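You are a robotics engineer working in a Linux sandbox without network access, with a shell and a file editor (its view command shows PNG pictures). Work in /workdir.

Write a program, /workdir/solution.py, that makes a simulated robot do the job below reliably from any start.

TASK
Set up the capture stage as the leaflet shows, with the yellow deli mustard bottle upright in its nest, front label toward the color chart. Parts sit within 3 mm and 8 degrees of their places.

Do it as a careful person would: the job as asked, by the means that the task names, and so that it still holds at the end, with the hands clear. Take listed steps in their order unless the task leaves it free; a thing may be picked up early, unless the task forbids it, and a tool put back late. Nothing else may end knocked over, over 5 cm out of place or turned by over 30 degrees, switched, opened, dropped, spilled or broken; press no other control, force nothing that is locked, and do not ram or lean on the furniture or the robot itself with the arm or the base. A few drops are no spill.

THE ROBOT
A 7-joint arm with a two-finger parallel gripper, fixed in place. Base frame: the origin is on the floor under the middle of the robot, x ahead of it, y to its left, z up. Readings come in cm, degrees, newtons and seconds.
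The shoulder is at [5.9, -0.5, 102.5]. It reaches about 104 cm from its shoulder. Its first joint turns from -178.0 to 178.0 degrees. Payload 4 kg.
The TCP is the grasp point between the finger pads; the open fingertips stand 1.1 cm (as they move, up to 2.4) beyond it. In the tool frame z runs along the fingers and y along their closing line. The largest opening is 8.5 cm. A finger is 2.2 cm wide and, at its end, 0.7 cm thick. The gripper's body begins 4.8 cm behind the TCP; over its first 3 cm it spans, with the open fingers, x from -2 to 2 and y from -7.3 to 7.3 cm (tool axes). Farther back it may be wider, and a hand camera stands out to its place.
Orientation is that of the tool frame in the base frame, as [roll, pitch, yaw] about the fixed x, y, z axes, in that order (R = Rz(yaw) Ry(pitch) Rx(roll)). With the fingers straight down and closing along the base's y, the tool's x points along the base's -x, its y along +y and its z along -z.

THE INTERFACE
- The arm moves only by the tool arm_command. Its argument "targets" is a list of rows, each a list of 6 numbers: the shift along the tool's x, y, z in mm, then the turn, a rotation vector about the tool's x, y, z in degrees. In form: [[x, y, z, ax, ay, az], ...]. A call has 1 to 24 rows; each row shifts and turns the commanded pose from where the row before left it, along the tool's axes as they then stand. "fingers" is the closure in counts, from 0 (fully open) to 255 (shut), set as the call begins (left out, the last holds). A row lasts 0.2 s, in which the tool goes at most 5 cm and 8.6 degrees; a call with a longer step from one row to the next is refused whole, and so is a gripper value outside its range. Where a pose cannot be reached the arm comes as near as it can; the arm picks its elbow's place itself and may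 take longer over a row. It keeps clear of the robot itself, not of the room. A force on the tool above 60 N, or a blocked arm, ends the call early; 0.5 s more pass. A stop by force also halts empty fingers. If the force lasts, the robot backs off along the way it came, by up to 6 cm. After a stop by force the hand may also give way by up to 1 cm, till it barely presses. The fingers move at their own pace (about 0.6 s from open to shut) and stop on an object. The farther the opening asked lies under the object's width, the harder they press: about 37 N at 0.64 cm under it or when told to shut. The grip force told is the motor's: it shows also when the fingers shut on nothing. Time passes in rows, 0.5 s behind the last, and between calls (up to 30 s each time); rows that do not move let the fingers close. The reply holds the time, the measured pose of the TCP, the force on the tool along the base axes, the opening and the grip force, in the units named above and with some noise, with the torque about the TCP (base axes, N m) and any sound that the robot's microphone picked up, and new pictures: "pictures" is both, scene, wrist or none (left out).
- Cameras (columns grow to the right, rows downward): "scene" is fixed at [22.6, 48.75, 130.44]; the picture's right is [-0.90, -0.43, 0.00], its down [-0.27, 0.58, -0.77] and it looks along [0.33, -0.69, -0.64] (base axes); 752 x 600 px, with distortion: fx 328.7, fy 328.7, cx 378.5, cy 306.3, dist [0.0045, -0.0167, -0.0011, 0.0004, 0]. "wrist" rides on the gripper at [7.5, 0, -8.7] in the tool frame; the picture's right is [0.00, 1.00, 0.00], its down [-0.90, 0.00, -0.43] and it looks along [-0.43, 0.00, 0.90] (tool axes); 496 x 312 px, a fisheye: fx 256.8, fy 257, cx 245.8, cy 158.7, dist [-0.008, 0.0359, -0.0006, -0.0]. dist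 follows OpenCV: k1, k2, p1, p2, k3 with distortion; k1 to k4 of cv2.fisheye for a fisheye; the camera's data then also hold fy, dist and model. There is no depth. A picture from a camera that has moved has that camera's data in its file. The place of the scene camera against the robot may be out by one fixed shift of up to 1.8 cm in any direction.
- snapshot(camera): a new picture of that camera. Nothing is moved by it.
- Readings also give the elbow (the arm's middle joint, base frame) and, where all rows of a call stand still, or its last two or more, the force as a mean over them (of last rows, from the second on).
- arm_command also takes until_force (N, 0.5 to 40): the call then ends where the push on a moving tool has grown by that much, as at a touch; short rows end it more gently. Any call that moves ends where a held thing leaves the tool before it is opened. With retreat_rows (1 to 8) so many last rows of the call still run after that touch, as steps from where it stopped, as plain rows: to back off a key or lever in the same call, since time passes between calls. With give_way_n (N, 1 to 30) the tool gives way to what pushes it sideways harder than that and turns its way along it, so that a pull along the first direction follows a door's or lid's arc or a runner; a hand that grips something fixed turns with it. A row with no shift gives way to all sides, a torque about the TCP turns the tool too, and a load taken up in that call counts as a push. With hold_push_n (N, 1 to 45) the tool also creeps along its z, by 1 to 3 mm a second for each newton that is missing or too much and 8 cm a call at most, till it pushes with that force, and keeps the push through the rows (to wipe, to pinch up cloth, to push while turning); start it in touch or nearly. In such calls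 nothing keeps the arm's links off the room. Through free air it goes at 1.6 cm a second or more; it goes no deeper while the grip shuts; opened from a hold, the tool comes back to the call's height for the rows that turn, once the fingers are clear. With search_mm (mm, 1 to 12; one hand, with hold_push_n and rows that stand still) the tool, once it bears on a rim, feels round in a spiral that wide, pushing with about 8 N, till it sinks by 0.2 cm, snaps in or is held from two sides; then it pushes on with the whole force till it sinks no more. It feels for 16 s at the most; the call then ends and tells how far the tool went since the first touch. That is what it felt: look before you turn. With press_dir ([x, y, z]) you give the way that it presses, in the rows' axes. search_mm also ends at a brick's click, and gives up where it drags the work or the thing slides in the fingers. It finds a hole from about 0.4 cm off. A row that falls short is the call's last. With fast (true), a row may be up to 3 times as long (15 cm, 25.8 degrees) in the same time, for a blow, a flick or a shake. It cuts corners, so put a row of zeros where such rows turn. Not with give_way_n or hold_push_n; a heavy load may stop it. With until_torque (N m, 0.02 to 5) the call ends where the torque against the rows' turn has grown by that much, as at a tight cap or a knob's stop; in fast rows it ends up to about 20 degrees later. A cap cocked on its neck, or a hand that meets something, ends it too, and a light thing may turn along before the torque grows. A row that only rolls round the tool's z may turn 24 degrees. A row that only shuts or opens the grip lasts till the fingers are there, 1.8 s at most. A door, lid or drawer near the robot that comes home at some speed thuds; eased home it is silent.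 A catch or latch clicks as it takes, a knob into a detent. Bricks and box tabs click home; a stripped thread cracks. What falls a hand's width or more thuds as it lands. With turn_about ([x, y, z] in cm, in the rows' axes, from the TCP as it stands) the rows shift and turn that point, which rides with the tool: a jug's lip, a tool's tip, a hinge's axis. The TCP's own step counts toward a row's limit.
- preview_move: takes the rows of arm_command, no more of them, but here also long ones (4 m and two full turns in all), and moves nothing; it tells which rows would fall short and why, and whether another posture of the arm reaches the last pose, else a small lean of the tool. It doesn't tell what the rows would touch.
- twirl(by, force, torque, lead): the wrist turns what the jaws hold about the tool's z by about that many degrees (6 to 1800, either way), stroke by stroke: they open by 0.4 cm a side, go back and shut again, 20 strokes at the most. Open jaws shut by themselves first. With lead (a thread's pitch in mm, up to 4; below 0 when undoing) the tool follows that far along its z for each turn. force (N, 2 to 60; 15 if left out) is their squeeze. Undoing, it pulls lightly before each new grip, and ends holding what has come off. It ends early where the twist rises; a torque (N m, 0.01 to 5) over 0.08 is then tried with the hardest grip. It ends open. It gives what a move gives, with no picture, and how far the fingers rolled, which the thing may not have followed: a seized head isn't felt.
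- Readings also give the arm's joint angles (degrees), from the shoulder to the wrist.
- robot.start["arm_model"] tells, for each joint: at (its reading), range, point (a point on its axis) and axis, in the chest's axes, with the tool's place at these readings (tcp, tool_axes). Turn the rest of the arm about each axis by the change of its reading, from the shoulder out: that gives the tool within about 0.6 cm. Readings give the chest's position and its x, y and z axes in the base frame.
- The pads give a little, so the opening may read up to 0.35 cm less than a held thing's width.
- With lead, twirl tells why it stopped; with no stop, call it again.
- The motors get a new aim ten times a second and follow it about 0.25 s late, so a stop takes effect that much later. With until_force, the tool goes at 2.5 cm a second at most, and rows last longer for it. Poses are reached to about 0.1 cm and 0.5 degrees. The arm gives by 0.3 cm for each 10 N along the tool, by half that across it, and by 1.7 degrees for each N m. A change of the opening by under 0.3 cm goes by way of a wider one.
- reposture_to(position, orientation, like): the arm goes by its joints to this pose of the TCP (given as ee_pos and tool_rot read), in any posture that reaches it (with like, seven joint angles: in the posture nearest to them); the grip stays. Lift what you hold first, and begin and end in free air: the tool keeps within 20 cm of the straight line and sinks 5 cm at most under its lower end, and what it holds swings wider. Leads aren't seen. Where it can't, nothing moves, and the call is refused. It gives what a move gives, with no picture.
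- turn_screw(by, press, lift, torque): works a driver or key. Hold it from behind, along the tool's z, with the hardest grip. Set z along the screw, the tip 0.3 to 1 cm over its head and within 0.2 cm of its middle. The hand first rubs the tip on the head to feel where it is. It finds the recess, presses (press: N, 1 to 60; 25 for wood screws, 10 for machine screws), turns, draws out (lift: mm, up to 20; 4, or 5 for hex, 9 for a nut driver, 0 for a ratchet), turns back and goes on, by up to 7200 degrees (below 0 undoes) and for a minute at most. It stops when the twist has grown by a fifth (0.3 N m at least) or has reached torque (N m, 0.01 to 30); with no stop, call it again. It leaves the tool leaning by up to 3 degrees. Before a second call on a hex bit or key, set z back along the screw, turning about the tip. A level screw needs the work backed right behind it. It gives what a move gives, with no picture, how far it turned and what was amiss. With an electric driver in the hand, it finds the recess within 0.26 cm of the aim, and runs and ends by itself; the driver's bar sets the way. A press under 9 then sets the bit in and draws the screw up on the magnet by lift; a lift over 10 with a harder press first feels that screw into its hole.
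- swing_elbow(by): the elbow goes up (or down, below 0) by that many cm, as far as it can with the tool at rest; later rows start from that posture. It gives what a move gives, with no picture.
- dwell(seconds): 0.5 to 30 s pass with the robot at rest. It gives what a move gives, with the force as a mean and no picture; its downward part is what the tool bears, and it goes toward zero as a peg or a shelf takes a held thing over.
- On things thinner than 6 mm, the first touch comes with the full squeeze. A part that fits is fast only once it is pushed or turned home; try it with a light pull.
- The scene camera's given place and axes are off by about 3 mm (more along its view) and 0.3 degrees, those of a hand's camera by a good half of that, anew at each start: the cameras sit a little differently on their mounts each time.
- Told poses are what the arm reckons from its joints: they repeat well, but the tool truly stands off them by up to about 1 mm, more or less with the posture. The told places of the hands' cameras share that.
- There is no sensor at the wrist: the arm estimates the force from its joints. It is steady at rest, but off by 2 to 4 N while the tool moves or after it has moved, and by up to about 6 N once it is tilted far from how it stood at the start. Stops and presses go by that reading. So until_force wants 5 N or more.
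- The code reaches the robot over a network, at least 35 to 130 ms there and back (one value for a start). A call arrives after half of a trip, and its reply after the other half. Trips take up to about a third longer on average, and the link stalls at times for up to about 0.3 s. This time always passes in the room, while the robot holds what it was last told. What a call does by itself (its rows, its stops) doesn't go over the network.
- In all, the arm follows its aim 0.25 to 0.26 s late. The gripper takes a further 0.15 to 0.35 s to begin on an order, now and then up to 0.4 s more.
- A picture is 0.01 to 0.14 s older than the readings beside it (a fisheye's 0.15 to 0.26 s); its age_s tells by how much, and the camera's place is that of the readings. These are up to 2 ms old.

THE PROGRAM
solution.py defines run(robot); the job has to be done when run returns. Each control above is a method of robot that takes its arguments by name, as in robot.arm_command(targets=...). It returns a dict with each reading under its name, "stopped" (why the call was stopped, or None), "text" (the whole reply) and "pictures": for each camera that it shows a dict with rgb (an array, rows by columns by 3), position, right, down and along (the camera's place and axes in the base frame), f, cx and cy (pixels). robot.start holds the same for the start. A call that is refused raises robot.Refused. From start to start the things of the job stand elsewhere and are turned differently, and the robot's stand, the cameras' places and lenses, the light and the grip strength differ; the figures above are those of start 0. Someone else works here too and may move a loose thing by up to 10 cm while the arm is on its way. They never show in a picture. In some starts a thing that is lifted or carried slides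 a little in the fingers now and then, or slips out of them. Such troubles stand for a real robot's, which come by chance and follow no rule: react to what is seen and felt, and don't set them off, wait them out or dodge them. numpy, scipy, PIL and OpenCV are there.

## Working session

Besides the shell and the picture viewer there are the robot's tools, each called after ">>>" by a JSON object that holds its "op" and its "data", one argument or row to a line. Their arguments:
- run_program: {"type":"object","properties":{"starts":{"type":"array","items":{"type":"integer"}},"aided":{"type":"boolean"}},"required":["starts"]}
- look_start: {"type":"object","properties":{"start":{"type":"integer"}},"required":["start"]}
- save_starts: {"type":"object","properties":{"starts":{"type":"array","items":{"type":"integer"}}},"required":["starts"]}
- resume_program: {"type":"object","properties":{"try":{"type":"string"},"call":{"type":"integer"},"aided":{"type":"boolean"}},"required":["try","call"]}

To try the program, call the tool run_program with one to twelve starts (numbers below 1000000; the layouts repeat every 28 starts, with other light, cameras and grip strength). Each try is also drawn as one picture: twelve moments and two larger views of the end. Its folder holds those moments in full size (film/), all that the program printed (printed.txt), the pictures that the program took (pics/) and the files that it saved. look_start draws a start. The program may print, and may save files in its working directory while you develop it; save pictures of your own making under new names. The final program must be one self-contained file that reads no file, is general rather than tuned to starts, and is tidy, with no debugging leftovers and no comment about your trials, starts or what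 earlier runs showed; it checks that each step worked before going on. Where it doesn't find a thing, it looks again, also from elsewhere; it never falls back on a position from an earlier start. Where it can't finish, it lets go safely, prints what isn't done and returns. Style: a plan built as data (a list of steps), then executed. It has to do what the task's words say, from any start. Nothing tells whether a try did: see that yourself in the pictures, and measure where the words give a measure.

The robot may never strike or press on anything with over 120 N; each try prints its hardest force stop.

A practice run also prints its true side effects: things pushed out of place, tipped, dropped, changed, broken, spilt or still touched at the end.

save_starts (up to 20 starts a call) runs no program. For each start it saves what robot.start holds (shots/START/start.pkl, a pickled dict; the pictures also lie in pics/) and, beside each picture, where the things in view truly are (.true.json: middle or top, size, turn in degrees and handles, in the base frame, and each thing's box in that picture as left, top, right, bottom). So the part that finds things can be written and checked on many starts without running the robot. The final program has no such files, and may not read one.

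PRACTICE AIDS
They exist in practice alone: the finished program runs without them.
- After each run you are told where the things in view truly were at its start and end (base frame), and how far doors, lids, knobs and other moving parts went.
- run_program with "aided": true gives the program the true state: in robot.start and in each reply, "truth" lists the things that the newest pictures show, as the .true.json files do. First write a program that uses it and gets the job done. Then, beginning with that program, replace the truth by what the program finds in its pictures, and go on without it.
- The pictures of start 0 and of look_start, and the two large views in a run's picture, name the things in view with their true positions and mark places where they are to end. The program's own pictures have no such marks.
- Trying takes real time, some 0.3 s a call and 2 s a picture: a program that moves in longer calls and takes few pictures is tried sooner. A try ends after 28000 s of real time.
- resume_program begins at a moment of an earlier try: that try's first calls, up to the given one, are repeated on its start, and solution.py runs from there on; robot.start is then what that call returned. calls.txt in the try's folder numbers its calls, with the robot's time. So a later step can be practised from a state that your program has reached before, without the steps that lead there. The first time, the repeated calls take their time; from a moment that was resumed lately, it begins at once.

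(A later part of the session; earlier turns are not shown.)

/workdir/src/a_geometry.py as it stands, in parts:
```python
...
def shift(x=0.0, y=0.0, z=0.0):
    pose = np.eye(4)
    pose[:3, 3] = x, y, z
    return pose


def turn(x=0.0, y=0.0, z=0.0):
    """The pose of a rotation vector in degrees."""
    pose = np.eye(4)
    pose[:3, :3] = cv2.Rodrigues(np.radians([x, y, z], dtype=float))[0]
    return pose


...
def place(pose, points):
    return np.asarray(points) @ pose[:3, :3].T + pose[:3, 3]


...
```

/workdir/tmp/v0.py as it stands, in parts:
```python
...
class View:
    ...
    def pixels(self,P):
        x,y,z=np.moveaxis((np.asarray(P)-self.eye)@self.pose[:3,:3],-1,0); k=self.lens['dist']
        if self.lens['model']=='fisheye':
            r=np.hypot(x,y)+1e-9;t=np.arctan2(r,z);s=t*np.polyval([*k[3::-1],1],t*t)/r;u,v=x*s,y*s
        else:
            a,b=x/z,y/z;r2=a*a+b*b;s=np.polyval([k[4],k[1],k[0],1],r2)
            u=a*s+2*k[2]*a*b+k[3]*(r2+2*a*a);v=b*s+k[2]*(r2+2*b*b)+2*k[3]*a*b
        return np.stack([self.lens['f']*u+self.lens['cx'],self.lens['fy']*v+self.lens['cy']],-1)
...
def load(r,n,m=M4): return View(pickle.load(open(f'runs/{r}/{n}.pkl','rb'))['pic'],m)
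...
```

```bash
cd /workdir && cat lib1.py ex1.py && cat tmp/v0.py && cat tmp/cal.py && cat tmp/show.py
```

```text
import pickle
DOWN=turn(x=180)
CAMERA=shift(7.53,0,-8.65)@turn(y=-25.5)@turn(z=90)
def hand_pose(p,spin,lean=(0,0)):
    return shift(*p)@turn(z=spin)@DOWN@turn(*lean)
def spin_lean(pose):
    R=pose.copy(); R[:3,3]=0
    axis=np.cross(-UP,R[:3,2]); up=turn(*(-unit(axis)*angle_between(-UP,R[:3,2])))@R
    return heading(up[:3,0]),turn_of(inverse(up)@R)[:2]
class Arm:
    def __init__(s,robot): s.robot=robot; s.last=robot.start; s.cmd=s.pose; s.truth={t['name']:t for t in robot.start.get('truth',[])}
    @property
    def pose(s):
        P=shift(*s.last['ee_pos']); P[:3,:3]=Rotation.from_euler('xyz',s.last['tool_rot'],degrees=True).as_matrix(); return P
    def bearing(s,pose): return heading(pose[:3,3]-31*pose[:3,2]-[6,0,0])
    def line(s,a,b,step=3.5):
        sa,la=spin_lean(a); sb,lb=spin_lean(b); j=s.last['joint angles'][6]
        sa=s.bearing(a)+j+wrap(sa-s.bearing(a)-j); sb=s.bearing(b)+wrap(sb-s.bearing(b))
        n=max(1,int(np.ceil(max(np.linalg.norm(b[:3,3]-a[:3,3])/step,(abs(sb-sa)+np.linalg.norm(lb-la))/8))))
        return [hand_pose(a[:3,3]+(b-a)[:3,3]*t,sa+(sb-sa)*t,la+(lb-la)*t) for t in np.arange(1,n+1)/n]
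    def follow(s,poses,**kw):
        rows=[];a=s.cmd
        for b in poses:
            d=inverse(a)@b; rows.append([float(v) for v in (*d[:3,3]*10,*turn_of(d))]); a=b
        for i in range(0,len(rows),24):
            s.last=s.robot.arm_command(targets=rows[i:i+24],**kw)
            if s.last['stopped']: print('stopped:',s.last['stopped']); s.cmd=s.pose; return False
        s.cmd=a
        return True
    def go(s,b,step=3.5,**kw):
        ok=s.follow(s.line(s.cmd,b,step),**kw)
        e=(s.pose-b)[:3,3]
        if ok and abs(e).max()>.3: print('short',e.round(2),s.last['joint angles'])
        return ok
    def over(s,b,h=102):
        a=s.cmd; up=lambda P: shift(z=max(0,h-P[2,3]))@P
        if a[2,3]<h-.5: s.go(up(a))
        s.go(up(b))
        if b[2,3]<h: s.go(b)
    def fingers(s,f,n=1):
        s.last=s.robot.arm_command(targets=[[0]*6]*n,fingers=int(f)); return s.last['opening']
    def snap(s,name,cam='wrist'):
        s.last=s.robot.dwell(seconds=.5)
        r=s.robot.snapshot(camera=cam); pic=r['pictures'][cam]
        s.truth.update({t['name']:t for t in r.get('truth',[])})
        pickle.dump(dict(pic=pic,pose=s.pose,opening=s.last['opening'],truth=r.get('truth'),text=r['text']),open(name+'.pkl','wb'))
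    def view(s,c,spin,tilt,dist):
        H=hand_pose([0,0,0],spin,(0,tilt)); C=H@CAMERA
        return shift(*(np.array(c)-C[:3,2]*dist-C[:3,3]))@H
def tpose(t): return shift(*t['centre'][:2],t['foot_top_z'][0])@turn(z=t['yaw'])
def run(robot):
    A=Arm(robot)
    A.go(shift(z=max(0,106-A.cmd[2,3]))@A.cmd)
    for k,(p,sp,ln) in enumerate((((57,44,107),15,25),((58,14,107),0,25),((58,-18,107),0,25),((50,-4,106),-10,48),((50,28,106),10,48))):
        A.go(hand_pose(p,sp,(0,ln))); A.snap(f'sv{k}')
        if k==2: A.snap('scene','scene')
    c=np.array([*A.truth['capture stage']['centre'][:2],75.4]); b=heading(c)
    A.go(hand_pose([*c[:2]-[4,0],100],b,(0,15)))
    for k,(sp,ln,d) in enumerate(((0,35,22),(100,0,24),(170,-15,22),(-100,0,24))):
        A.over(A.view(c,b+sp,ln,d),96); A.snap(f'cal{k}')
    pickle.dump(A.truth,open('truth.pkl','wb'))
exec(open('src/a_geometry.py').read())
import pickle,json
class View:
    def __init__(self,pic,mount=np.eye(4)):
        self.lens=pic
        u,_,v=np.linalg.svd(np.array([pic['right'],pic['down'],pic['along']]).T)
        self.told=shift(*pic['position']); self.told[:3,:3]=u@v
        self.pose=self.told@mount
        self.rgb=cv2.GaussianBlur(pic['rgb'].astype(np.float32),(0,0),.6)/150
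        r,g,b=self.rgb.transpose(2,0,1)
        self.F=np.dstack([(r+g+b)/3,1.2*(r-g),1.2*(b-(r+g)/2)])
    @property
    def eye(self): return self.pose[:3,3]
    def pixels(self,P):
        x,y,z=np.moveaxis((np.asarray(P)-self.eye)@self.pose[:3,:3],-1,0); k=self.lens['dist']
        if self.lens['model']=='fisheye':
            r=np.hypot(x,y)+1e-9;t=np.arctan2(r,z);s=t*np.polyval([*k[3::-1],1],t*t)/r;u,v=x*s,y*s
        else:
            a,b=x/z,y/z;r2=a*a+b*b;s=np.polyval([k[4],k[1],k[0],1],r2)
            u=a*s+2*k[2]*a*b+k[3]*(r2+2*a*a);v=b*s+k[2]*(r2+2*b*b)+2*k[3]*a*b
        return np.stack([self.lens['f']*u+self.lens['cx'],self.lens['fy']*v+self.lens['cy']],-1)
def sample(im,uv):
    uv=uv.astype(np.float32); return cv2.remap(im,uv[...,0],uv[...,1],cv2.INTER_CUBIC,borderMode=cv2.BORDER_REPLICATE)
def visible(solids,eye,spacing):
    out=[]
    for s in solids:
        p,d,b=s.edges(eye,spacing)
        if not len(p): continue
        ok=np.ones(len(p),bool)
        for o in solids:
            if o is s: continue
            if s.smooth and o.smooth:
                n=unit(np.cross(d,p-eye)); n*=np.sign(((p-s.middle)*n).sum(1))[:,None]
                ok&=~o.blocks(eye,p+.02*n,np.inf)
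            else: ok&=~o.blocks(eye,p,.999,-.005)
        out.append((p[ok],d[ok]))
    return np.vstack([o[0] for o in out]),np.vstack([o[1] for o in out])
def find(view,P,D,rad):
    uv=view.pixels(P); t=unit(view.pixels(P+.02*D)-uv); n=t[:,::-1]*[1,-1]
    o=np.arange(-rad-1,rad+1.01,.5)
    pr=np.mean([sample(view.F,uv[:,None]+o[:,None]*n[:,None]+a*t[:,None]) for a in (-1.2,0,1.2)],0)
    g=np.linalg.norm(pr[:,2:]-pr[:,:-2],axis=2); a,b,c=g[:,:-2],g[:,1:-1],g[:,2:]
    off=o[2:-2]+.25*(a-c)/np.minimum(a-2*b+c,-1e-9)
    w=np.where((b>=a)&(b>=c),b/(b+.06)*np.exp(-.5*(o[2:-2]/(.7*rad))**2),0)
    k=w.argmax(1);i=np.arange(len(k)); st=np.where(w[i,k]>0,b[i,k],0)
    ok=(st>.015)&(uv[:,0]>3)&(uv[:,1]>3)&(uv[:,0]<view.rgb.shape[1]-4)&(uv[:,1]<view.rgb.shape[0]-4)
    return uv,n,np.where(ok,off[i,k],0),np.where(ok,st/(st+.06),0)
def fitdims(model,x0,views,rads=(4,3,2,2,1.5,1.5),prior=None,spacing=.1):
    """model(x,i)->list of world solids for view i"""
    x=np.array(x0,float)
    for rad in rads:
        A=[];B=[];Wt=[]
        for i,v in enumerate(views):
            S=model(x,i); P,D=visible(S,v.eye,spacing)
            uv,n,off,w=find(v,P,D,rad); J=np.zeros((len(P),len(x)))
            for j in range(len(x)):
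                y=x.copy(); y[j]+=.01
                P2,D2=visible(model(y,i),v.eye,spacing/2); u2=v.pixels(P2); t2=unit(v.pixels(P2+.02*D2)-u2); n2=t2[:,::-1]*[1,-1]
                dd=np.linalg.norm(P[:,None]-P2[None],axis=2)+(1-abs(D@D2.T))*3; k=dd.argmin(1)
                J[:,j]=np.where(dd.min(1)<spacing,((u2[k]-uv)*n2[k]).sum(1)*np.sign((n*n2[k]).sum(1))/.01,0)
            A.append(J);B.append(off);Wt.append(w)
        A=np.vstack(A);B=np.concatenate(B);Wt=np.concatenate(Wt); dx=np.zeros(len(x))
        pr=np.ones(len(x))*3 if prior is None else 1/np.array(prior)**2
        for _ in range(8):
            w=Wt/(1+((B-A@dx)/(rad/4))**2); dx=np.linalg.solve(A.T@(A*w[:,None])+np.diag(pr),A.T@(w*B)+pr*(x0-x))
        x+=dx
    print('fit',x.round(3),'res',np.median(abs(B-A@dx)[Wt>0]).round(2))
    return x
def draw(view,solids,sc=4,size=150,spacing=.1):
    P,D=visible(solids,view.eye,spacing); uv=view.pixels(P); c=((uv.min(0)+uv.max(0))/2).astype(int)-size//2
    M=np.array([[sc,0,-c[0]*sc],[0,sc,-c[1]*sc]],float)
    im=cv2.warpAffine(view.lens['rgb'][:,:,::-1].copy(),M,(int(size*sc),)*2,flags=cv2.INTER_CUBIC)
    for p in (uv-c)*sc: cv2.circle(im,tuple(p.round().astype(int)),0,(0,0,255),-1)
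    return im[::-1,::-1].copy()
X4=np.load('tmp/x4.npy'); M4=shift(*X4[7:10])@turn(*np.degrees(X4[4:7]))
def load(r,n,m=M4): return View(pickle.load(open(f'runs/{r}/{n}.pkl','rb'))['pic'],m)
def sq(h,z): return [[a*h,b*h,z] for a in (-1,1) for b in (-1,1)]
import sys; sys.path.insert(0,'tmp')
from cam import *
from scipy.optimize import least_squares
from scipy.ndimage import map_coordinates,gaussian_filter
def corr(pic,m):
    R=np.array([pic['right'],pic['down'],pic['along']])
    q=dict(pic); q['position']=pic['position']+m[3:6]@R
    R2=Rot.from_rotvec(m[:3]).as_matrix().T@R
    q['right'],q['down'],q['along']=R2
    q['f']=pic['f']*(1+m[7]); q['fy']=pic['fy']*(1+m[7])
    return q
FS=float(sys.argv[1]) if len(sys.argv)>1 else 1e-5
def W(s,P):
    return (P*(1+s[10]) if len(s)>10 else P)@Rot.from_euler('z',s[3]).as_matrix().T+s[:3]
g=np.arange(-7.5,7.6,2.5); t=np.array([a+b for a in np.arange(-7.5,7.4,2.5) for b in (.6,1.25,1.9)])
P=np.array([[a,b,0] for a in g for b in t]+[[b,a,0] for a in g for b in t]); T=np.array([[0,1.,0]]*(len(P)//2)+[[1.,0,0]]*(len(P)//2))
def calib(pics,s,m=np.zeros(6),verbose=True):
    x=np.r_[s,m,0,0][:12]
    for rad in (6,4,3,2,2,2):
        obs=[]
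        for pic in pics:
            q=corr(pic,x[4:]); uv=proj(q,W(x,P)); d=proj(q,W(x,P+T*.05))-uv; d/=np.linalg.norm(d,axis=1)[:,None]; n=d[:,::-1]*[1,-1]
            G=gaussian_filter(pic['rgb'].mean(2),.6)
            o=np.arange(-rad-2,rad+2.01,.25)
            pr=np.mean([map_coordinates(G,(uv[:,None]+o[None,:,None]*n[:,None]+a*d[:,None])[...,::-1].transpose(2,0,1),order=3) for a in (-1.5,0,1.5)],0)
            r=pr[:,8:-8]-np.maximum(pr[:,:-16],pr[:,16:]); r2=pr[:,8:-8]-(pr[:,:-16]+pr[:,16:])/2
            k=r2.argmax(1); i=np.arange(len(k)); ok=(r[i,k]>4)&(k>0)&(k<r.shape[1]-1)&(uv[:,0]>5)&(uv[:,0]<490)&(uv[:,1]>5)&(uv[:,1]<305)
            kk=np.clip(k,1,r.shape[1]-2); a_,b_,c_=r2[i,kk-1],r2[i,kk],r2[i,kk+1]; off=o[8:-8][kk]+.25*.5*(a_-c_)/(a_-2*b_+c_-1e-9)
            obs.append((pic,ok,(uv+off[:,None]*n)[ok],n[ok]))
        def f(x): return np.concatenate([((proj(corr(p,x[4:]),W(x,P[ok]))-u)*n).sum(1) for p,ok,u,n in obs]+[x[4:7]/.003*.3,x[7:10]/.2*.3,x[11:]/FS])
        r=least_squares(f,x,loss='cauchy',f_scale=.4,x_scale='jac'); x=r.x
    if verbose:
        print('stage',x[:3].round(3),np.degrees(x[3]).round(2),'mount',np.degrees(x[4:7]).round(3),x[7:].round(4),'res',np.median(abs(r.fun)),len(r.fun))
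        for p,ok,u,n in obs:
            rr=least_squares(lambda s:((proj(corr(p,x[4:]),W(np.r_[s,x[4:]],P[ok]))-u)*n).sum(1),x[:4],loss='cauchy',f_scale=.4,x_scale='jac')
            print(ok.sum(),(rr.x-x[:4])[:3].round(3),np.degrees(rr.x[3]-x[3]).round(2),np.median(abs(rr.fun)).round(3))
    return x
if __name__=='__main__':
    pics=[pickle.load(open(f'runs/007_start4/cal{k}.pkl','rb'))['pic'] for k in range(8)]
    x=calib(pics,[59,13,75.2,-np.pi/2])
    np.save('tmp/x4.npy',x)
    ims=[grid(rect(corr(p,x[4:]),x[:3],np.array([0,-1.,0]),np.array([-1.,0,0]),(-11,11),(-11,11),.025),(-11,11),(-11,11),.025,2) for p in (pics[0],pics[4])]
    cv2.imwrite('tmp/a.png',np.hstack(ims))
import pickle,cv2,numpy as np,sys
d=sys.argv[1]; cols=int(sys.argv[2]); sc=float(sys.argv[3]); w=int(sys.argv[4]); names=sys.argv[5:]
ims=[]
for n in names:
    im=pickle.load(open(f'{d}/{n}.pkl','rb'))['pic']['rgb'][::-1,::-1,::-1]
    H,W=im.shape[:2]
    im=cv2.resize(im[max(0,H//2-w):H//2+w,max(0,W//2-w):W//2+w],None,fx=sc,fy=sc,interpolation=cv2.INTER_CUBIC)
    cv2.putText(im,n,(5,20),0,.7,(0,0,255),2); ims.append(im)
while len(ims)%cols: ims.append(ims[0]*0)
cv2.imwrite('tmp/a.png',np.vstack([np.hstack(ims[i:i+cols]) for i in range(0,len(ims),cols)]))
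```

View /workdir/start0/pics/000_scene.png

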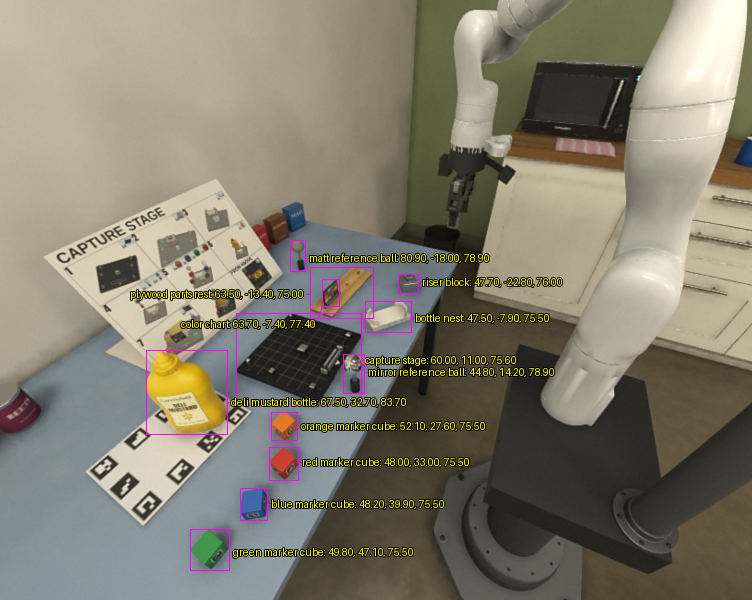

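```bash
cd /workdir && python3 -c "
import pickle,json
for s in range(28):
    d=pickle.load(open(f'shots/{s}/start.pkl','rb'))
    print(s,d['joint angles'],d['ee_pos'],d['tool_rot'],d['elbow'],d['chest position'], [round(float(v),1) for v in d['pictures']['scene']['position']], [round(float(v),2) for v in d['pictures']['scene']['along']])
print(d.keys()); print(d['arm_model']); print({k:v for k,v in d['pictures']['wrist'].items() if k!='rgb'})
t=pickle.load(open('runs/011_start0/truth.pkl','rb'))
for k,v in t.items(): print(v)
"; python3 tmp/show.py runs/011_start0 3 1.3 400 sv0 sv1 sv2 sv3 sv4 cal0 cal1 cal2 cal3
```

```text
0 [-15.6, 13.7, 25.2, 104.0, -6.5, 63.7, -137.1] [36.73, -22.02, 98.32] [180.0, 0.0, 180.0] [15.71, -3.3, 143.3] [0.0, 0.0, 102.49] [22.6, 48.8, 130.4] [0.33, -0.69, -0.64]
1 [57.8, 16.5, -0.8, 86.5, 0.2, 76.9, 121.3] [28.21, 36.33, 104.78] [-180.0, 0.0, -180.0] [12.8, 9.77, 142.79] [-0.0, -0.0, 102.49] [40.3, 64.0, 130.0] [0.19, -0.54, -0.82]
2 [-33.4, 23.8, -65.6, 85.5, 21.7, 84.7, 147.5] [45.31, 7.47, 107.55] [180.0, -0.1, 179.8] [19.2, -9.8, 141.2] [-0.01, -0.0, 102.49] [40.4, 63.7, 130.3] [0.21, -0.74, -0.64]
3 [-42.0, 51.7, -89.1, 86.0, 51.7, 91.7, 135.7] [51.67, -0.46, 99.6] [-180.0, 0.1, 180.0] [29.41, -22.71, 129.12] [0.01, -0.01, 102.47] [6.0, 48.8, 130.7] [0.58, -0.66, -0.47]
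4 [-23.4, 36.0, -54.3, 80.4, 29.2, 78.3, 148.5] [53.99, 6.22, 99.83] [-180.0, 0.0, -180.0] [28.0, -10.41, 136.79] [0.02, 0.0, 102.48] [5.9, -48.7, 130.7] [0.52, 0.72, -0.46]
5 [-26.4, 24.2, -65.3, 86.0, 22.0, 83.8, 140.6] [44.37, 12.02, 107.0] [-180.0, 0.0, -180.0] [20.59, -8.29, 141.11] [-0.02, 0.01, 102.47] [41.1, -63.9, 146.8] [0.64, 0.62, -0.46]
6 [26.5, 23.5, -13.9, 75.4, 5.5, 81.9, 139.9] [44.44, 27.5, 105.74] [180.0, -0.1, -180.0] [21.1, 6.9, 141.11] [-0.01, 0.0, 102.48] [6.2, 64.5, 146.3] [0.68, -0.26, -0.68]
7 [118.1, -38.6, 78.8, 93.6, 37.8, 94.2, 141.0] [42.99, -2.1, 107.45] [180.0, -0.1, 180.0] [19.0, -22.21, 135.8] [0.0, -0.02, 102.48] [22.6, -48.7, 130.4] [0.36, 0.71, -0.61]
8 [47.9, 18.2, 3.3, 79.4, -1.0, 82.4, 135.4] [36.94, 31.73, 107.34] [180.0, 0.0, 180.0] [15.19, 9.42, 142.4] [-0.01, 0.0, 102.5] [40.6, 49.6, 129.9] [0.34, -0.2, -0.92]
9 [61.7, 23.5, -0.7, 85.9, 0.3, 70.7, 117.6] [27.58, 41.06, 99.73] [-180.0, 0.0, 179.9] [14.41, 14.51, 141.1] [-0.0, 0.0, 102.48] [6.2, -48.9, 130.8] [0.66, 0.64, -0.39]
10 [0.0, 28.2, 39.4, 78.0, -17.7, 79.9, -141.0] [50.65, -19.68, 102.75] [180.0, 0.1, 179.9] [26.21, -0.69, 139.4] [-0.0, -0.01, 102.48] [22.9, 49.2, 130.2] [0.49, -0.47, -0.73]
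11 [67.8, 18.3, -0.9, 87.4, 0.2, 74.3, 111.3] [21.83, 40.47, 103.04] [179.9, 0.0, 180.0] [11.51, 12.02, 142.41] [-0.01, -0.02, 102.48] [21.9, -48.6, 146.4] [-0.06, 0.77, -0.63]
12 [28.5, 17.8, -14.7, 95.6, 4.8, 67.2, 135.5] [37.72, 26.34, 99.52] [-180.0, 0.1, 179.9] [17.4, 5.6, 142.6] [0.0, -0.01, 102.47] [40.4, -48.9, 146.1] [0.21, 0.6, -0.77]
13 [-12.7, 27.9, 32.4, 77.9, -14.9, 78.3, -134.7] [47.57, -26.35, 102.03] [180.0, 0.0, -179.7] [25.39, -4.99, 139.51] [0.03, 0.01, 102.45] [23.2, 64.4, 146.4] [0.65, -0.34, -0.68]
14 [38.5, 16.4, -6.2, 92.7, 1.9, 71.0, 134.9] [36.12, 28.45, 101.71] [180.0, 0.0, 179.9] [15.58, 6.89, 142.9] [0.01, -0.02, 102.46] [40.7, -63.7, 130.6] [0.41, 0.74, -0.54]
15 [-32.0, 24.3, -66.6, 85.3, 22.2, 84.9, 145.4] [45.16, 8.66, 107.58] [-180.0, 0.0, -179.9] [19.71, -9.69, 141.1] [-0.0, -0.01, 102.48] [6.4, 49.7, 130.5] [0.79, -0.15, -0.6]
16 [-1.8, 29.2, 40.5, 80.2, -19.0, 77.5, -137.3] [49.82, -21.68, 101.04] [180.0, 0.0, 179.9] [26.89, -1.42, 139.01] [-0.01, 0.02, 102.49] [22.1, -48.7, 130.4] [0.03, 0.75, -0.67]
17 [42.9, 16.2, -3.2, 91.5, 1.0, 72.4, 133.8] [35.19, 29.59, 102.39] [-179.9, 0.0, -180.0] [14.92, 7.6, 142.92] [0.01, -0.01, 102.48] [40.3, -63.3, 131.0] [0.16, 0.93, -0.34]
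18 [-38.1, 24.2, -63.5, 89.9, 21.9, 79.6, 152.7] [45.8, 3.76, 104.64] [-180.0, 0.0, -180.0] [18.58, -10.99, 141.11] [-0.0, -0.01, 102.49] [22.6, -63.7, 130.4] [0.31, 0.74, -0.59]
19 [-22.9, 27.0, 24.3, 75.6, -10.9, 79.8, -133.5] [45.15, -30.11, 103.19] [179.9, -0.1, 179.7] [23.5, -8.08, 139.92] [0.01, 0.02, 102.48] [5.6, 63.9, 146.4] [0.35, -0.63, -0.69]
20 [10.9, 13.7, 29.3, 91.4, -6.8, 76.6, -160.7] [45.28, -8.16, 105.0] [-180.0, 0.1, -180.0] [16.21, 1.28, 143.29] [-0.01, 0.01, 102.48] [22.9, 49.1, 130.2] [0.52, -0.49, -0.7]
21 [-37.4, 21.9, -76.2, 88.8, 21.4, 86.0, 140.7] [41.3, 10.32, 108.82] [-180.0, 0.0, -180.0] [17.39, -10.0, 141.71] [0.0, 0.01, 102.49] [22.6, -63.4, 131.2] [0.33, 0.92, -0.23]
22 [50.0, 15.1, -1.8, 83.5, 0.4, 81.4, 128.1] [32.1, 32.92, 107.47] [-180.0, 0.0, 179.9] [13.4, 8.0, 143.08] [0.0, 0.0, 102.48] [6.0, -49.1, 146.3] [0.56, 0.48, -0.68]
23 [121.1, -44.5, 80.2, 91.8, 44.0, 95.5, 140.5] [45.82, -4.13, 105.44] [-180.0, 0.1, 179.9] [21.92, -24.31, 132.9] [0.01, 0.0, 102.48] [40.0, -63.8, 146.2] [-0.02, 0.66, -0.75]
24 [-27.5, 24.5, -64.5, 88.2, 22.3, 81.4, 141.7] [44.65, 11.13, 105.61] [180.0, 0.1, -180.0] [20.59, -8.6, 140.99] [0.0, 0.01, 102.48] [6.1, -49.0, 130.5] [0.59, 0.55, -0.6]
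25 [121.5, -37.5, 79.8, 94.0, 37.0, 93.0, 137.9] [43.04, 0.51, 107.32] [180.0, 0.1, 179.9] [19.99, -20.9, 136.2] [0.01, -0.0, 102.48] [22.2, 63.9, 146.1] [0.11, -0.63, -0.77]
26 [-49.9, 29.8, -81.6, 87.1, 29.4, 88.3, 148.6] [44.85, 0.64, 107.75] [180.0, 0.1, -180.0] [18.31, -16.31, 139.29] [-0.0, -0.0, 102.48] [5.5, 64.0, 146.1] [0.28, -0.56, -0.78]
27 [33.6, 26.3, -7.9, 72.7, 3.5, 81.2, 138.7] [44.73, 30.82, 104.56] [180.0, 0.0, 179.9] [21.81, 9.79, 140.19] [0.0, -0.02, 102.48] [22.2, -63.5, 146.5] [0.1, 0.83, -0.54]
dict_keys(['stopped', 'text', 't', 'ee_pos', 'tool_rot', 'wrist_force', 'torque', 'opening', 'grip_force', 'joint angles', 'elbow', 'chest position', 'chest axes', 'pictures', 'arm_model'])
{'at': [33.62, 26.3, -7.89, 72.65, 3.51, 81.24, 138.73], 'range': [[-175.0, 175.0], [-126.0, 126.0], [-175.0, 175.0], [2.0, 145.0], [-175.0, 175.0], [-117.0, 117.0], [-175.0, 175.0]], 'point': [[6.0, 0.0, -12.84], [6.3, -0.45, 0.0], [14.41, 4.18, 18.86], [21.76, 9.82, 37.76], [36.83, 23.89, 34.64], [44.7, 30.8, 33.04], [44.69, 30.83, 16.29]], 'axis': [[0.0, 0.0, 1.0], [-0.5537, 0.8327, 0.0], [-0.3689, -0.2453, -0.8965], [-0.6509, 0.7567, 0.0608], [-0.7433, -0.6516, 0.1516], [-0.6591, 0.752, 0.0004], [-0.0003, -0.0008, 1.0]], 'slides': [False, False, False, False, False, False, False], 'tcp': [44.7, 30.84, 2.09], 'tool_axes': [[-1.0, 0.0007, -0.0003], [0.0007, 1.0, 0.0008], [0.0003, 0.0008, -1.0]]}
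{'position': array([ 37.19,  30.8 , 113.21]), 'right': array([0.0022, 1.    , 0.0015]), 'down': array([ 0.902 , -0.0026,  0.4317]), 'along': array([ 4.317e-01,  5.000e-04, -9.020e-01]), 'f': 256.8, 'cx': 245.8, 'cy': 158.7, 'fy': 257.0, 'dist': array([-0.008 ,  0.0359, -0.0006, -0.    ]), 'model': 'fisheye', 'age_s': 0.211}
{'name': 'capture stage', 'centre': [60.0, 11.0, 75.6], 'size': [20.0, 20.0, 3.2], 'yaw': -88.0, 'tilt': 0, 'foot_top_z': [74.0, 77.2]}
{'name': 'riser block', 'centre': [47.7, -22.8, 76.0], 'size': [4.6, 4.6, 4.1], 'yaw': 38.0, 'tilt': 0, 'foot_top_z': [74.0, 78.1]}
{'name': 'bottle nest', 'centre': [47.5, -7.9, 75.5], 'size': [10.6, 5.6, 3.0], 'yaw': -130.0, 'tilt': 0, 'foot_top_z': [74.0, 77.0]}
{'name': 'deli mustard bottle', 'centre': [67.5, 32.7, 83.7], 'size': [9.1, 5.5, 18.6], 'yaw': -144.0, 'tilt': 0, 'foot_top_z': [74.4, 93.0]}
{'name': 'red marker cube', 'centre': [48.0, 33.0, 75.5], 'size': [3.0, 3.0, 3.0], 'yaw': 170.0, 'tilt': 0, 'foot_top_z': [74.0, 77.0]}
{'name': 'green marker cube', 'centre': [49.8, 47.1, 75.5], 'size': [3.0, 3.0, 3.0], 'yaw': 83.0, 'tilt': 0, 'foot_top_z': [74.0, 77.0]}
{'name': 'blue marker cube', 'centre': [48.2, 39.9, 75.5], 'size': [3.0, 3.0, 3.0], 'yaw': -145.0, 'tilt': 0, 'foot_top_z': [74.0, 77.0]}
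{'name': 'orange marker cube', 'centre': [52.1, 27.6, 75.5], 'size': [3.0, 3.0, 3.0], 'yaw': 80.0, 'tilt': 0, 'foot_top_z': [74.0, 77.0]}
{'name': 'matt reference ball', 'centre': [80.9, -18.0, 78.9], 'size': [3.8, 3.8, 9.8], 'yaw': 122.0, 'tilt': 0, 'foot_top_z': [74.0, 83.8]}
{'name': 'mirror reference ball', 'centre': [44.8, 14.2, 78.9], 'size': [3.8, 3.8, 9.8], 'yaw': -104.0, 'tilt': 0, 'foot_top_z': [74.0, 83.8]}
{'name': 'color chart', 'centre': [63.7, -7.4, 77.4], 'size': [6.4, 0.4, 5.0], 'yaw': -92.0, 'tilt': 0, 'foot_top_z': [74.9, 79.9]}
{'name': 'plywood parts rest', 'centre': [63.5, -13.4, 75.0], 'size': [22.0, 7.0, 2.1], 'yaw': -92.0, 'tilt': 0, 'foot_top_z': [74.0, 76.1]}
{'name': 'small marker board', 'centre': [68.9, 37.8, 74.2], 'size': [22.0, 16.0, 0.4], 'yaw': -93.0, 'tilt': 0, 'foot_top_z': [74.0, 74.4]}
{'name': 'capture stage leaflet', 'centre': [92.7, 8.4, 87.3], 'size': [42.0, 19.3, 26.5], 'yaw': -87.0, 'tilt': 0, 'foot_top_z': [74.0, 100.5]}
```

View /workdir/tmp/a.png

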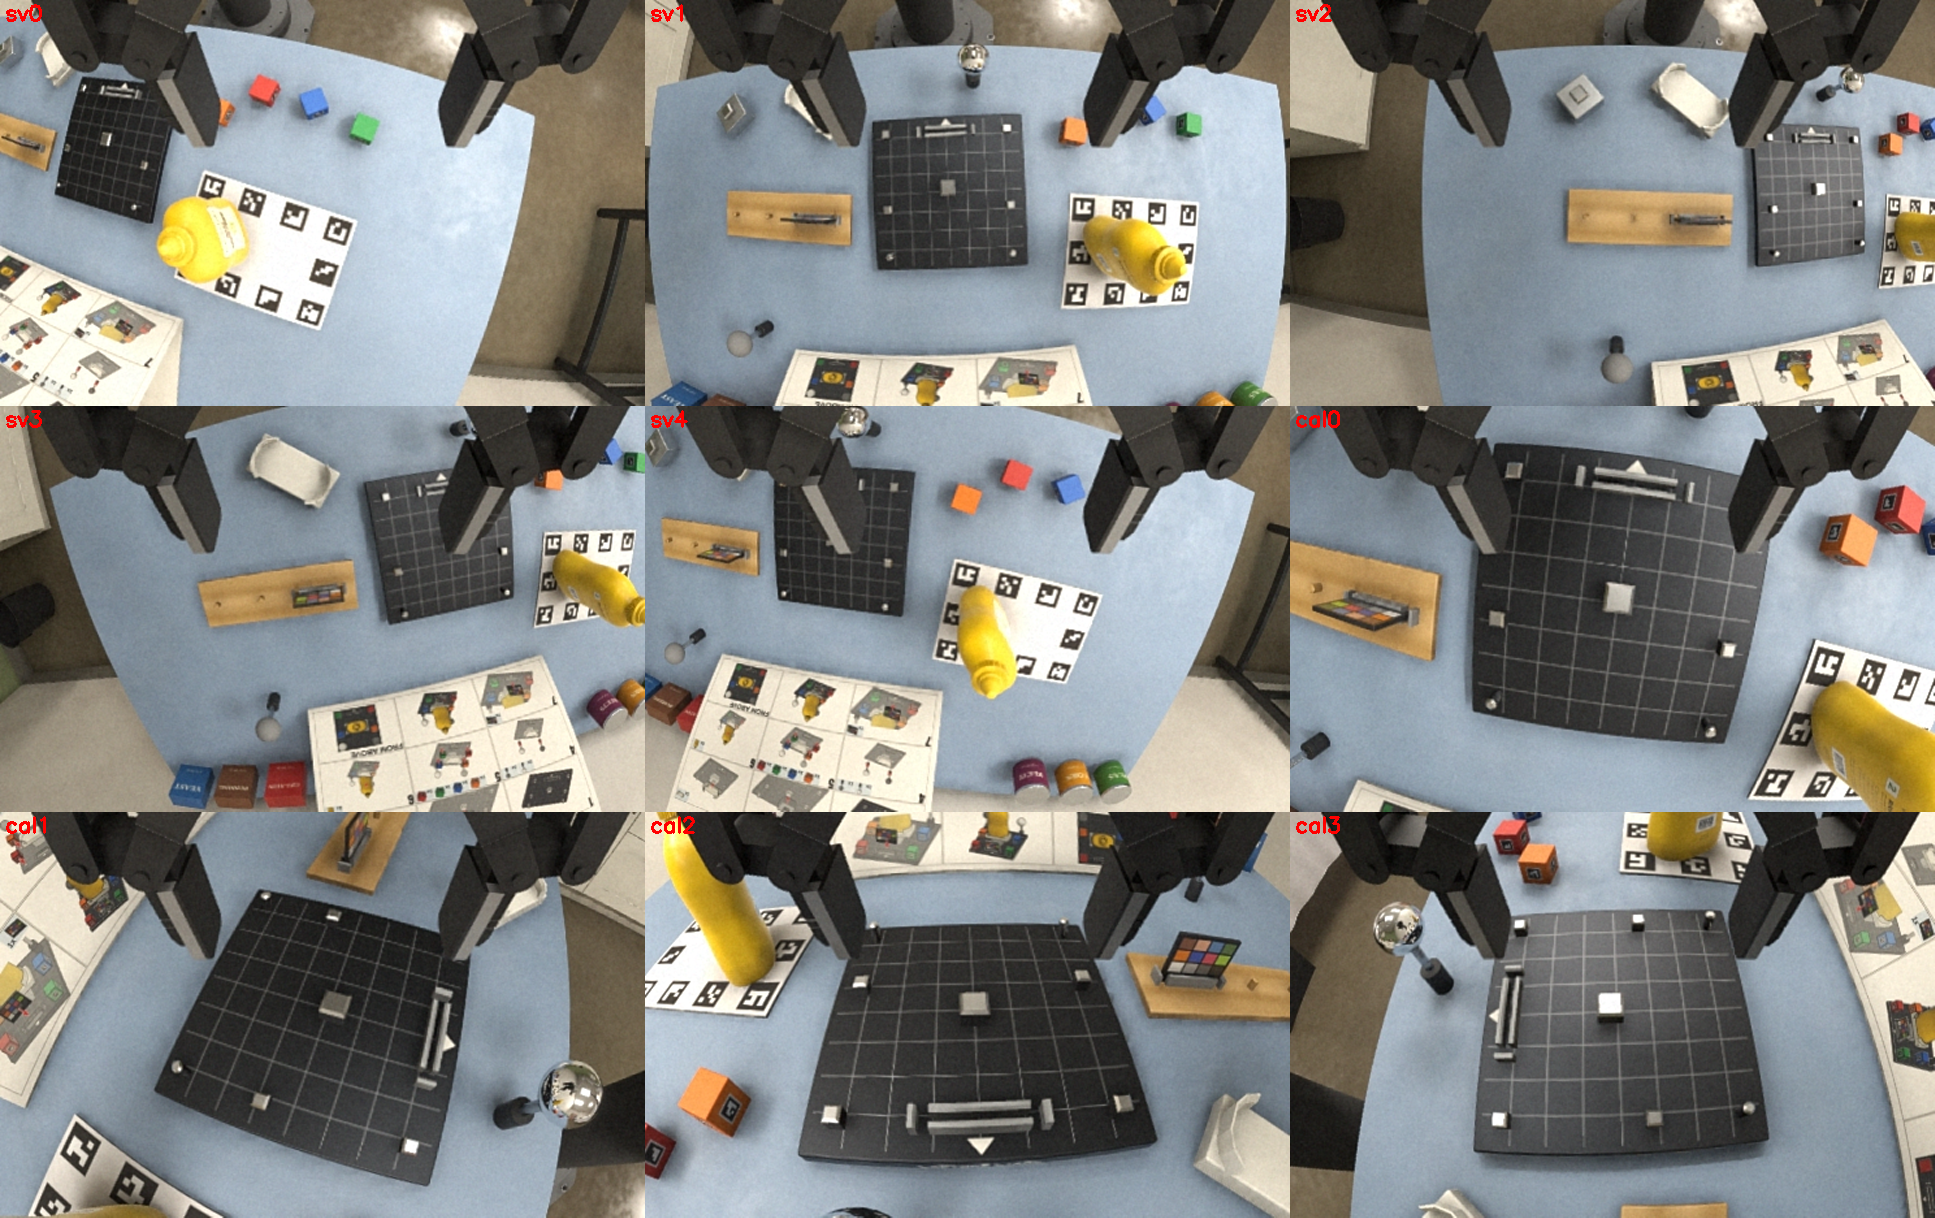

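```bash
cd /workdir && cat > tmp/leaf2.py <<'E'
exec(open('tmp/v0.py').read())
ims=[]
for s in range(28):
    d=pickle.load(open(f'shots/{s}/start.pkl','rb'))
    import glob
    T={}
    for f in glob.glob(f'shots/{s}/pics/*.true.json'):
        j=json.load(open(f)); 
        for t in (j if isinstance(j,list) else j.get('things',j.get('truth'))): T[t['name']]=t
    L=T.get('capture stage leaflet')
    if L is None: ims.append(np.zeros((200,280,3),np.uint8)); continue
    P=shift(*L['centre'][:2],74)@turn(z=L['yaw'])@shift(y=-9.65)@turn(x=63)
    u,v=np.meshgrid(np.linspace(-21,21,280),np.linspace(29.7,0,200))
    V=View(d['pictures']['scene'])
    uv=V.pixels(place(P,np.dstack([u,v,0*u]))).astype(np.float32)
    im=cv2.remap(d['pictures']['scene']['rgb'],uv[...,0],uv[...,1],cv2.INTER_CUBIC)[:,:,::-1].copy()
    cv2.putText(im,str(s),(230,20),0,.7,(0,0,255),2); ims.append(im)
cv2.imwrite('tmp/a.png',np.vstack([np.hstack(ims[i:i+7]) for i in range(0,28,7)]))
E
python3 tmp/leaf2.py
```

```text
(no output)
```

View /workdir/tmp/a.png

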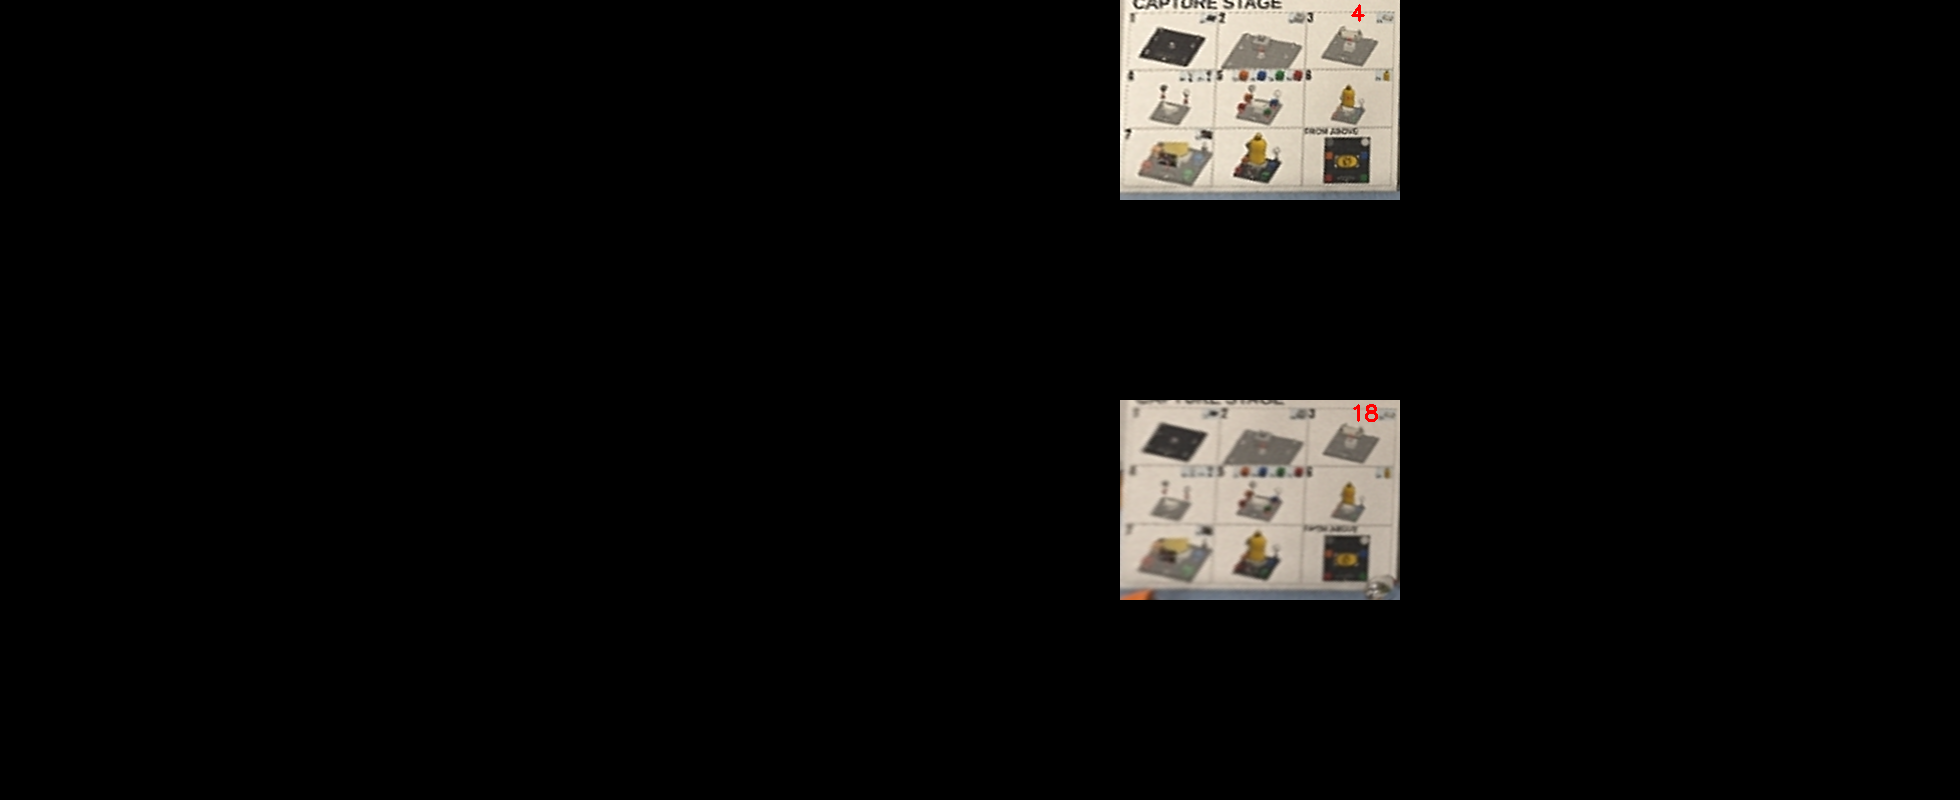

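```bash
cd /workdir && cat > tmp/leaf2.py <<'E'
exec(open('tmp/v0.py').read())
import glob
ims=[];ALL={}
for s in range(28):
    d=pickle.load(open(f'shots/{s}/start.pkl','rb'))
    T={}
    for f in glob.glob(f'shots/{s}/pics/*.true.json'):
        j=json.load(open(f)); 
        for t in (j if isinstance(j,list) else j.get('things',j.get('truth'))): T[t['name']]=t
    ALL[s]=T
    L=T['capture stage']
    P=shift(L['centre'][0]+33,L['centre'][1],74)@turn(z=-90)@shift(y=-9.65)@turn(x=63)
    u,v=np.meshgrid(np.linspace(-27,27,280),np.linspace(31,-4,200))
    V=View(d['pictures']['scene'])
    uv=V.pixels(place(P,np.dstack([u,v,0*u]))).astype(np.float32)
    im=cv2.remap(d['pictures']['scene']['rgb'],uv[...,0],uv[...,1],cv2.INTER_CUBIC)[:,:,::-1].copy()
    cv2.putText(im,str(s),(230,20),0,.7,(0,0,255),2); ims.append(im)
cv2.imwrite('tmp/a.png',np.vstack([np.hstack(ims[i:i+7]) for i in range(0,28,7)]))
pickle.dump(ALL,open('tmp/alltruth.pkl','wb'))
print({s:len(T) for s,T in ALL.items()})
E
python3 tmp/leaf2.py
```

```text
{0: 12, 1: 11, 2: 12, 3: 12, 4: 14, 5: 12, 6: 12, 7: 11, 8: 12, 9: 12, 10: 12, 11: 11, 12: 13, 13: 12, 14: 11, 15: 12, 16: 12, 17: 11, 18: 13, 19: 12, 20: 12, 21: 12, 22: 11, 23: 12, 24: 11, 25: 12, 26: 12, 27: 12}
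```

View /workdir/tmp/a.png

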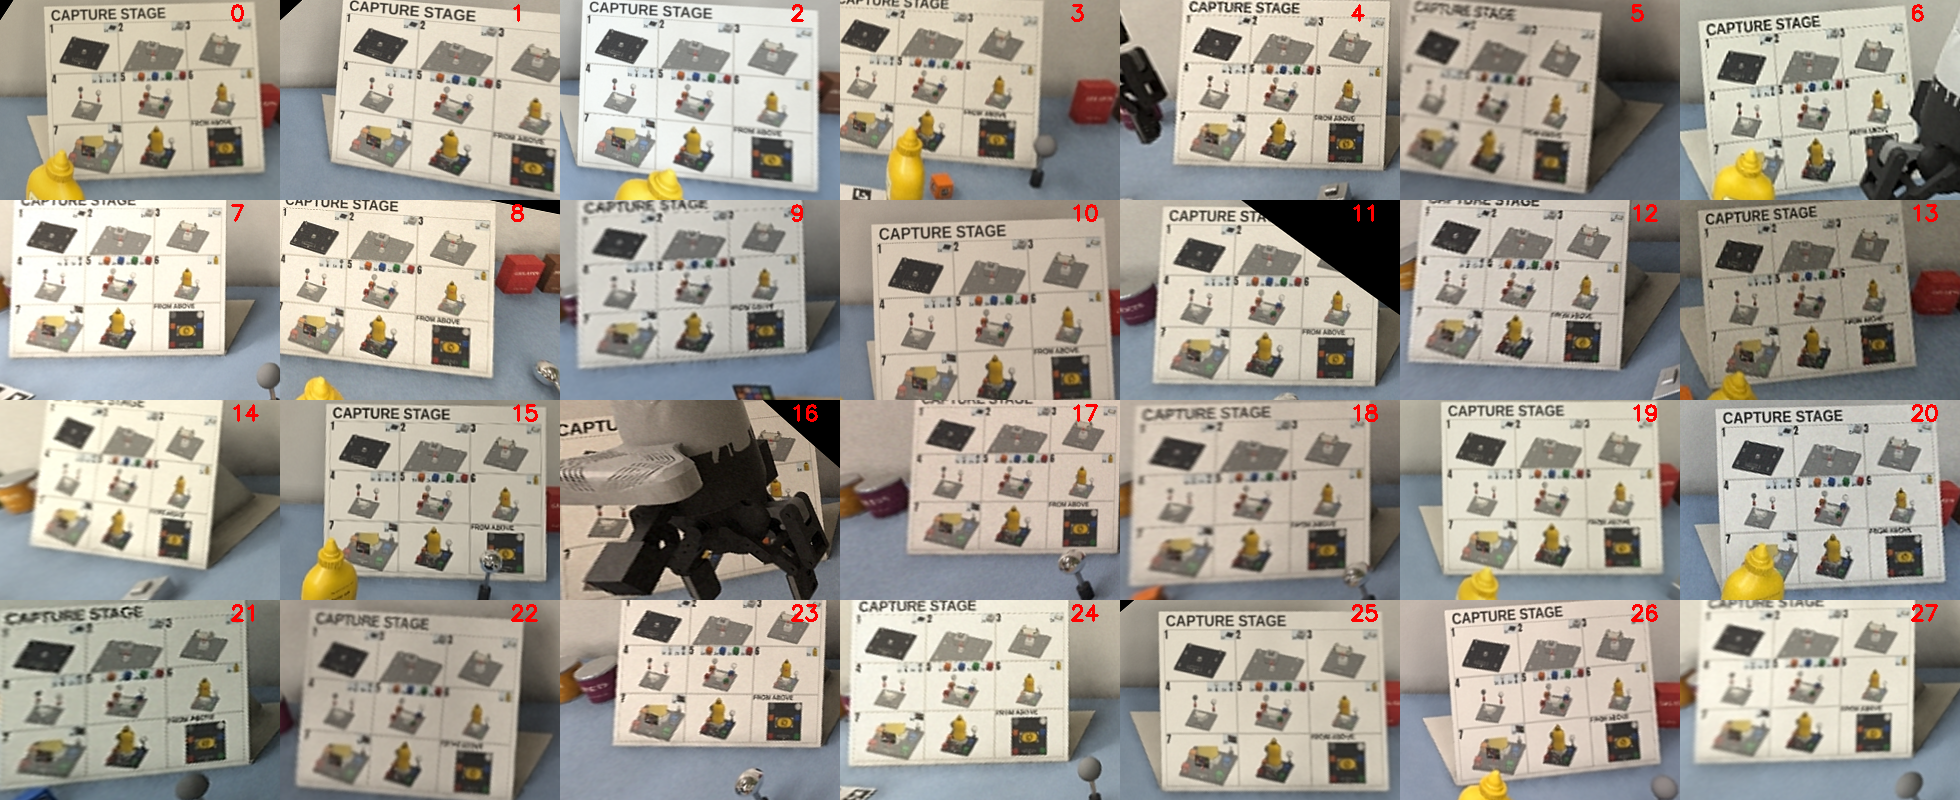

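```bash
cd /workdir && python3 - <<'E'
import pickle,numpy as np
A=pickle.load(open('tmp/alltruth.pkl','rb'))
for n in ['riser block','bottle nest','deli mustard bottle','color chart','matt reference ball','mirror reference ball','red marker cube','green marker cube','blue marker cube','orange marker cube','capture stage']:
    r=sorted([(round(np.hypot(T[n]['centre'][0]-6,T[n]['centre'][1])),s) for s,T in A.items() if n in T])
    print(n,len(r),'near',r[:2],'far',r[-4:], 'z',sorted({T[n]['foot_top_z'][0] for T in A.values() if n in T}),'tilt',[(s,T[n]['tilt']) for s,T in A.items() if n in T and T[n]['tilt']])
E
python3 tmp/show.py runs/011_start8 3 1.3 400 sv0 sv1 sv2 sv3 sv4 cal0; cp tmp/a.png tmp/b.png; python3 tmp/show.py runs/011_start11 3 1.3 400 sv0 sv1 sv2 sv3 sv4 cal0; python3 -c "
import cv2,numpy as np
cv2.imwrite('tmp/a.png',np.vstack([cv2.imread('tmp/a.png'),cv2.imread('tmp/b.png')]))"
```

```text
riser block 28 near [(38, 21), (39, 3)] far [(67, 12), (67, 19), (75, 14), (76, 22)] z [74.0] tilt []
bottle nest 28 near [(34, 27), (37, 16)] far [(50, 20), (50, 24), (54, 17), (59, 7)] z [74.0] tilt []
deli mustard bottle 28 near [(61, 18), (62, 25)] far [(77, 1), (77, 14), (77, 24), (78, 7)] z [74.4] tilt []
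color chart 28 near [(50, 27), (52, 16)] far [(65, 14), (67, 20), (68, 17), (70, 7)] z [74.9] tilt []
matt reference ball 28 near [(34, 18), (38, 9)] far [(73, 5), (75, 7), (77, 0), (79, 25)] z [74.0, 74.9] tilt []
mirror reference ball 28 near [(31, 21), (33, 27)] far [(74, 23), (74, 26), (76, 13), (82, 17)] z [72.5, 73.8, 74.0, 74.9] tilt [(8, 90), (25, 83)]
red marker cube 28 near [(33, 9), (35, 18)] far [(70, 3), (72, 17), (74, 14), (80, 22)] z [74.0] tilt []
green marker cube 28 near [(47, 26), (50, 4)] far [(78, 15), (80, 5), (82, 19), (84, 17)] z [74.0] tilt []
blue marker cube 28 near [(36, 16), (38, 13)] far [(75, 12), (77, 26), (79, 8), (83, 9)] z [74.0] tilt []
orange marker cube 28 near [(43, 6), (47, 19)] far [(77, 16), (79, 21), (79, 27), (80, 13)] z [74.0] tilt []
capture stage 28 near [(50, 18), (50, 27)] far [(61, 15), (64, 5), (64, 17), (64, 22)] z [74.0] tilt []
```

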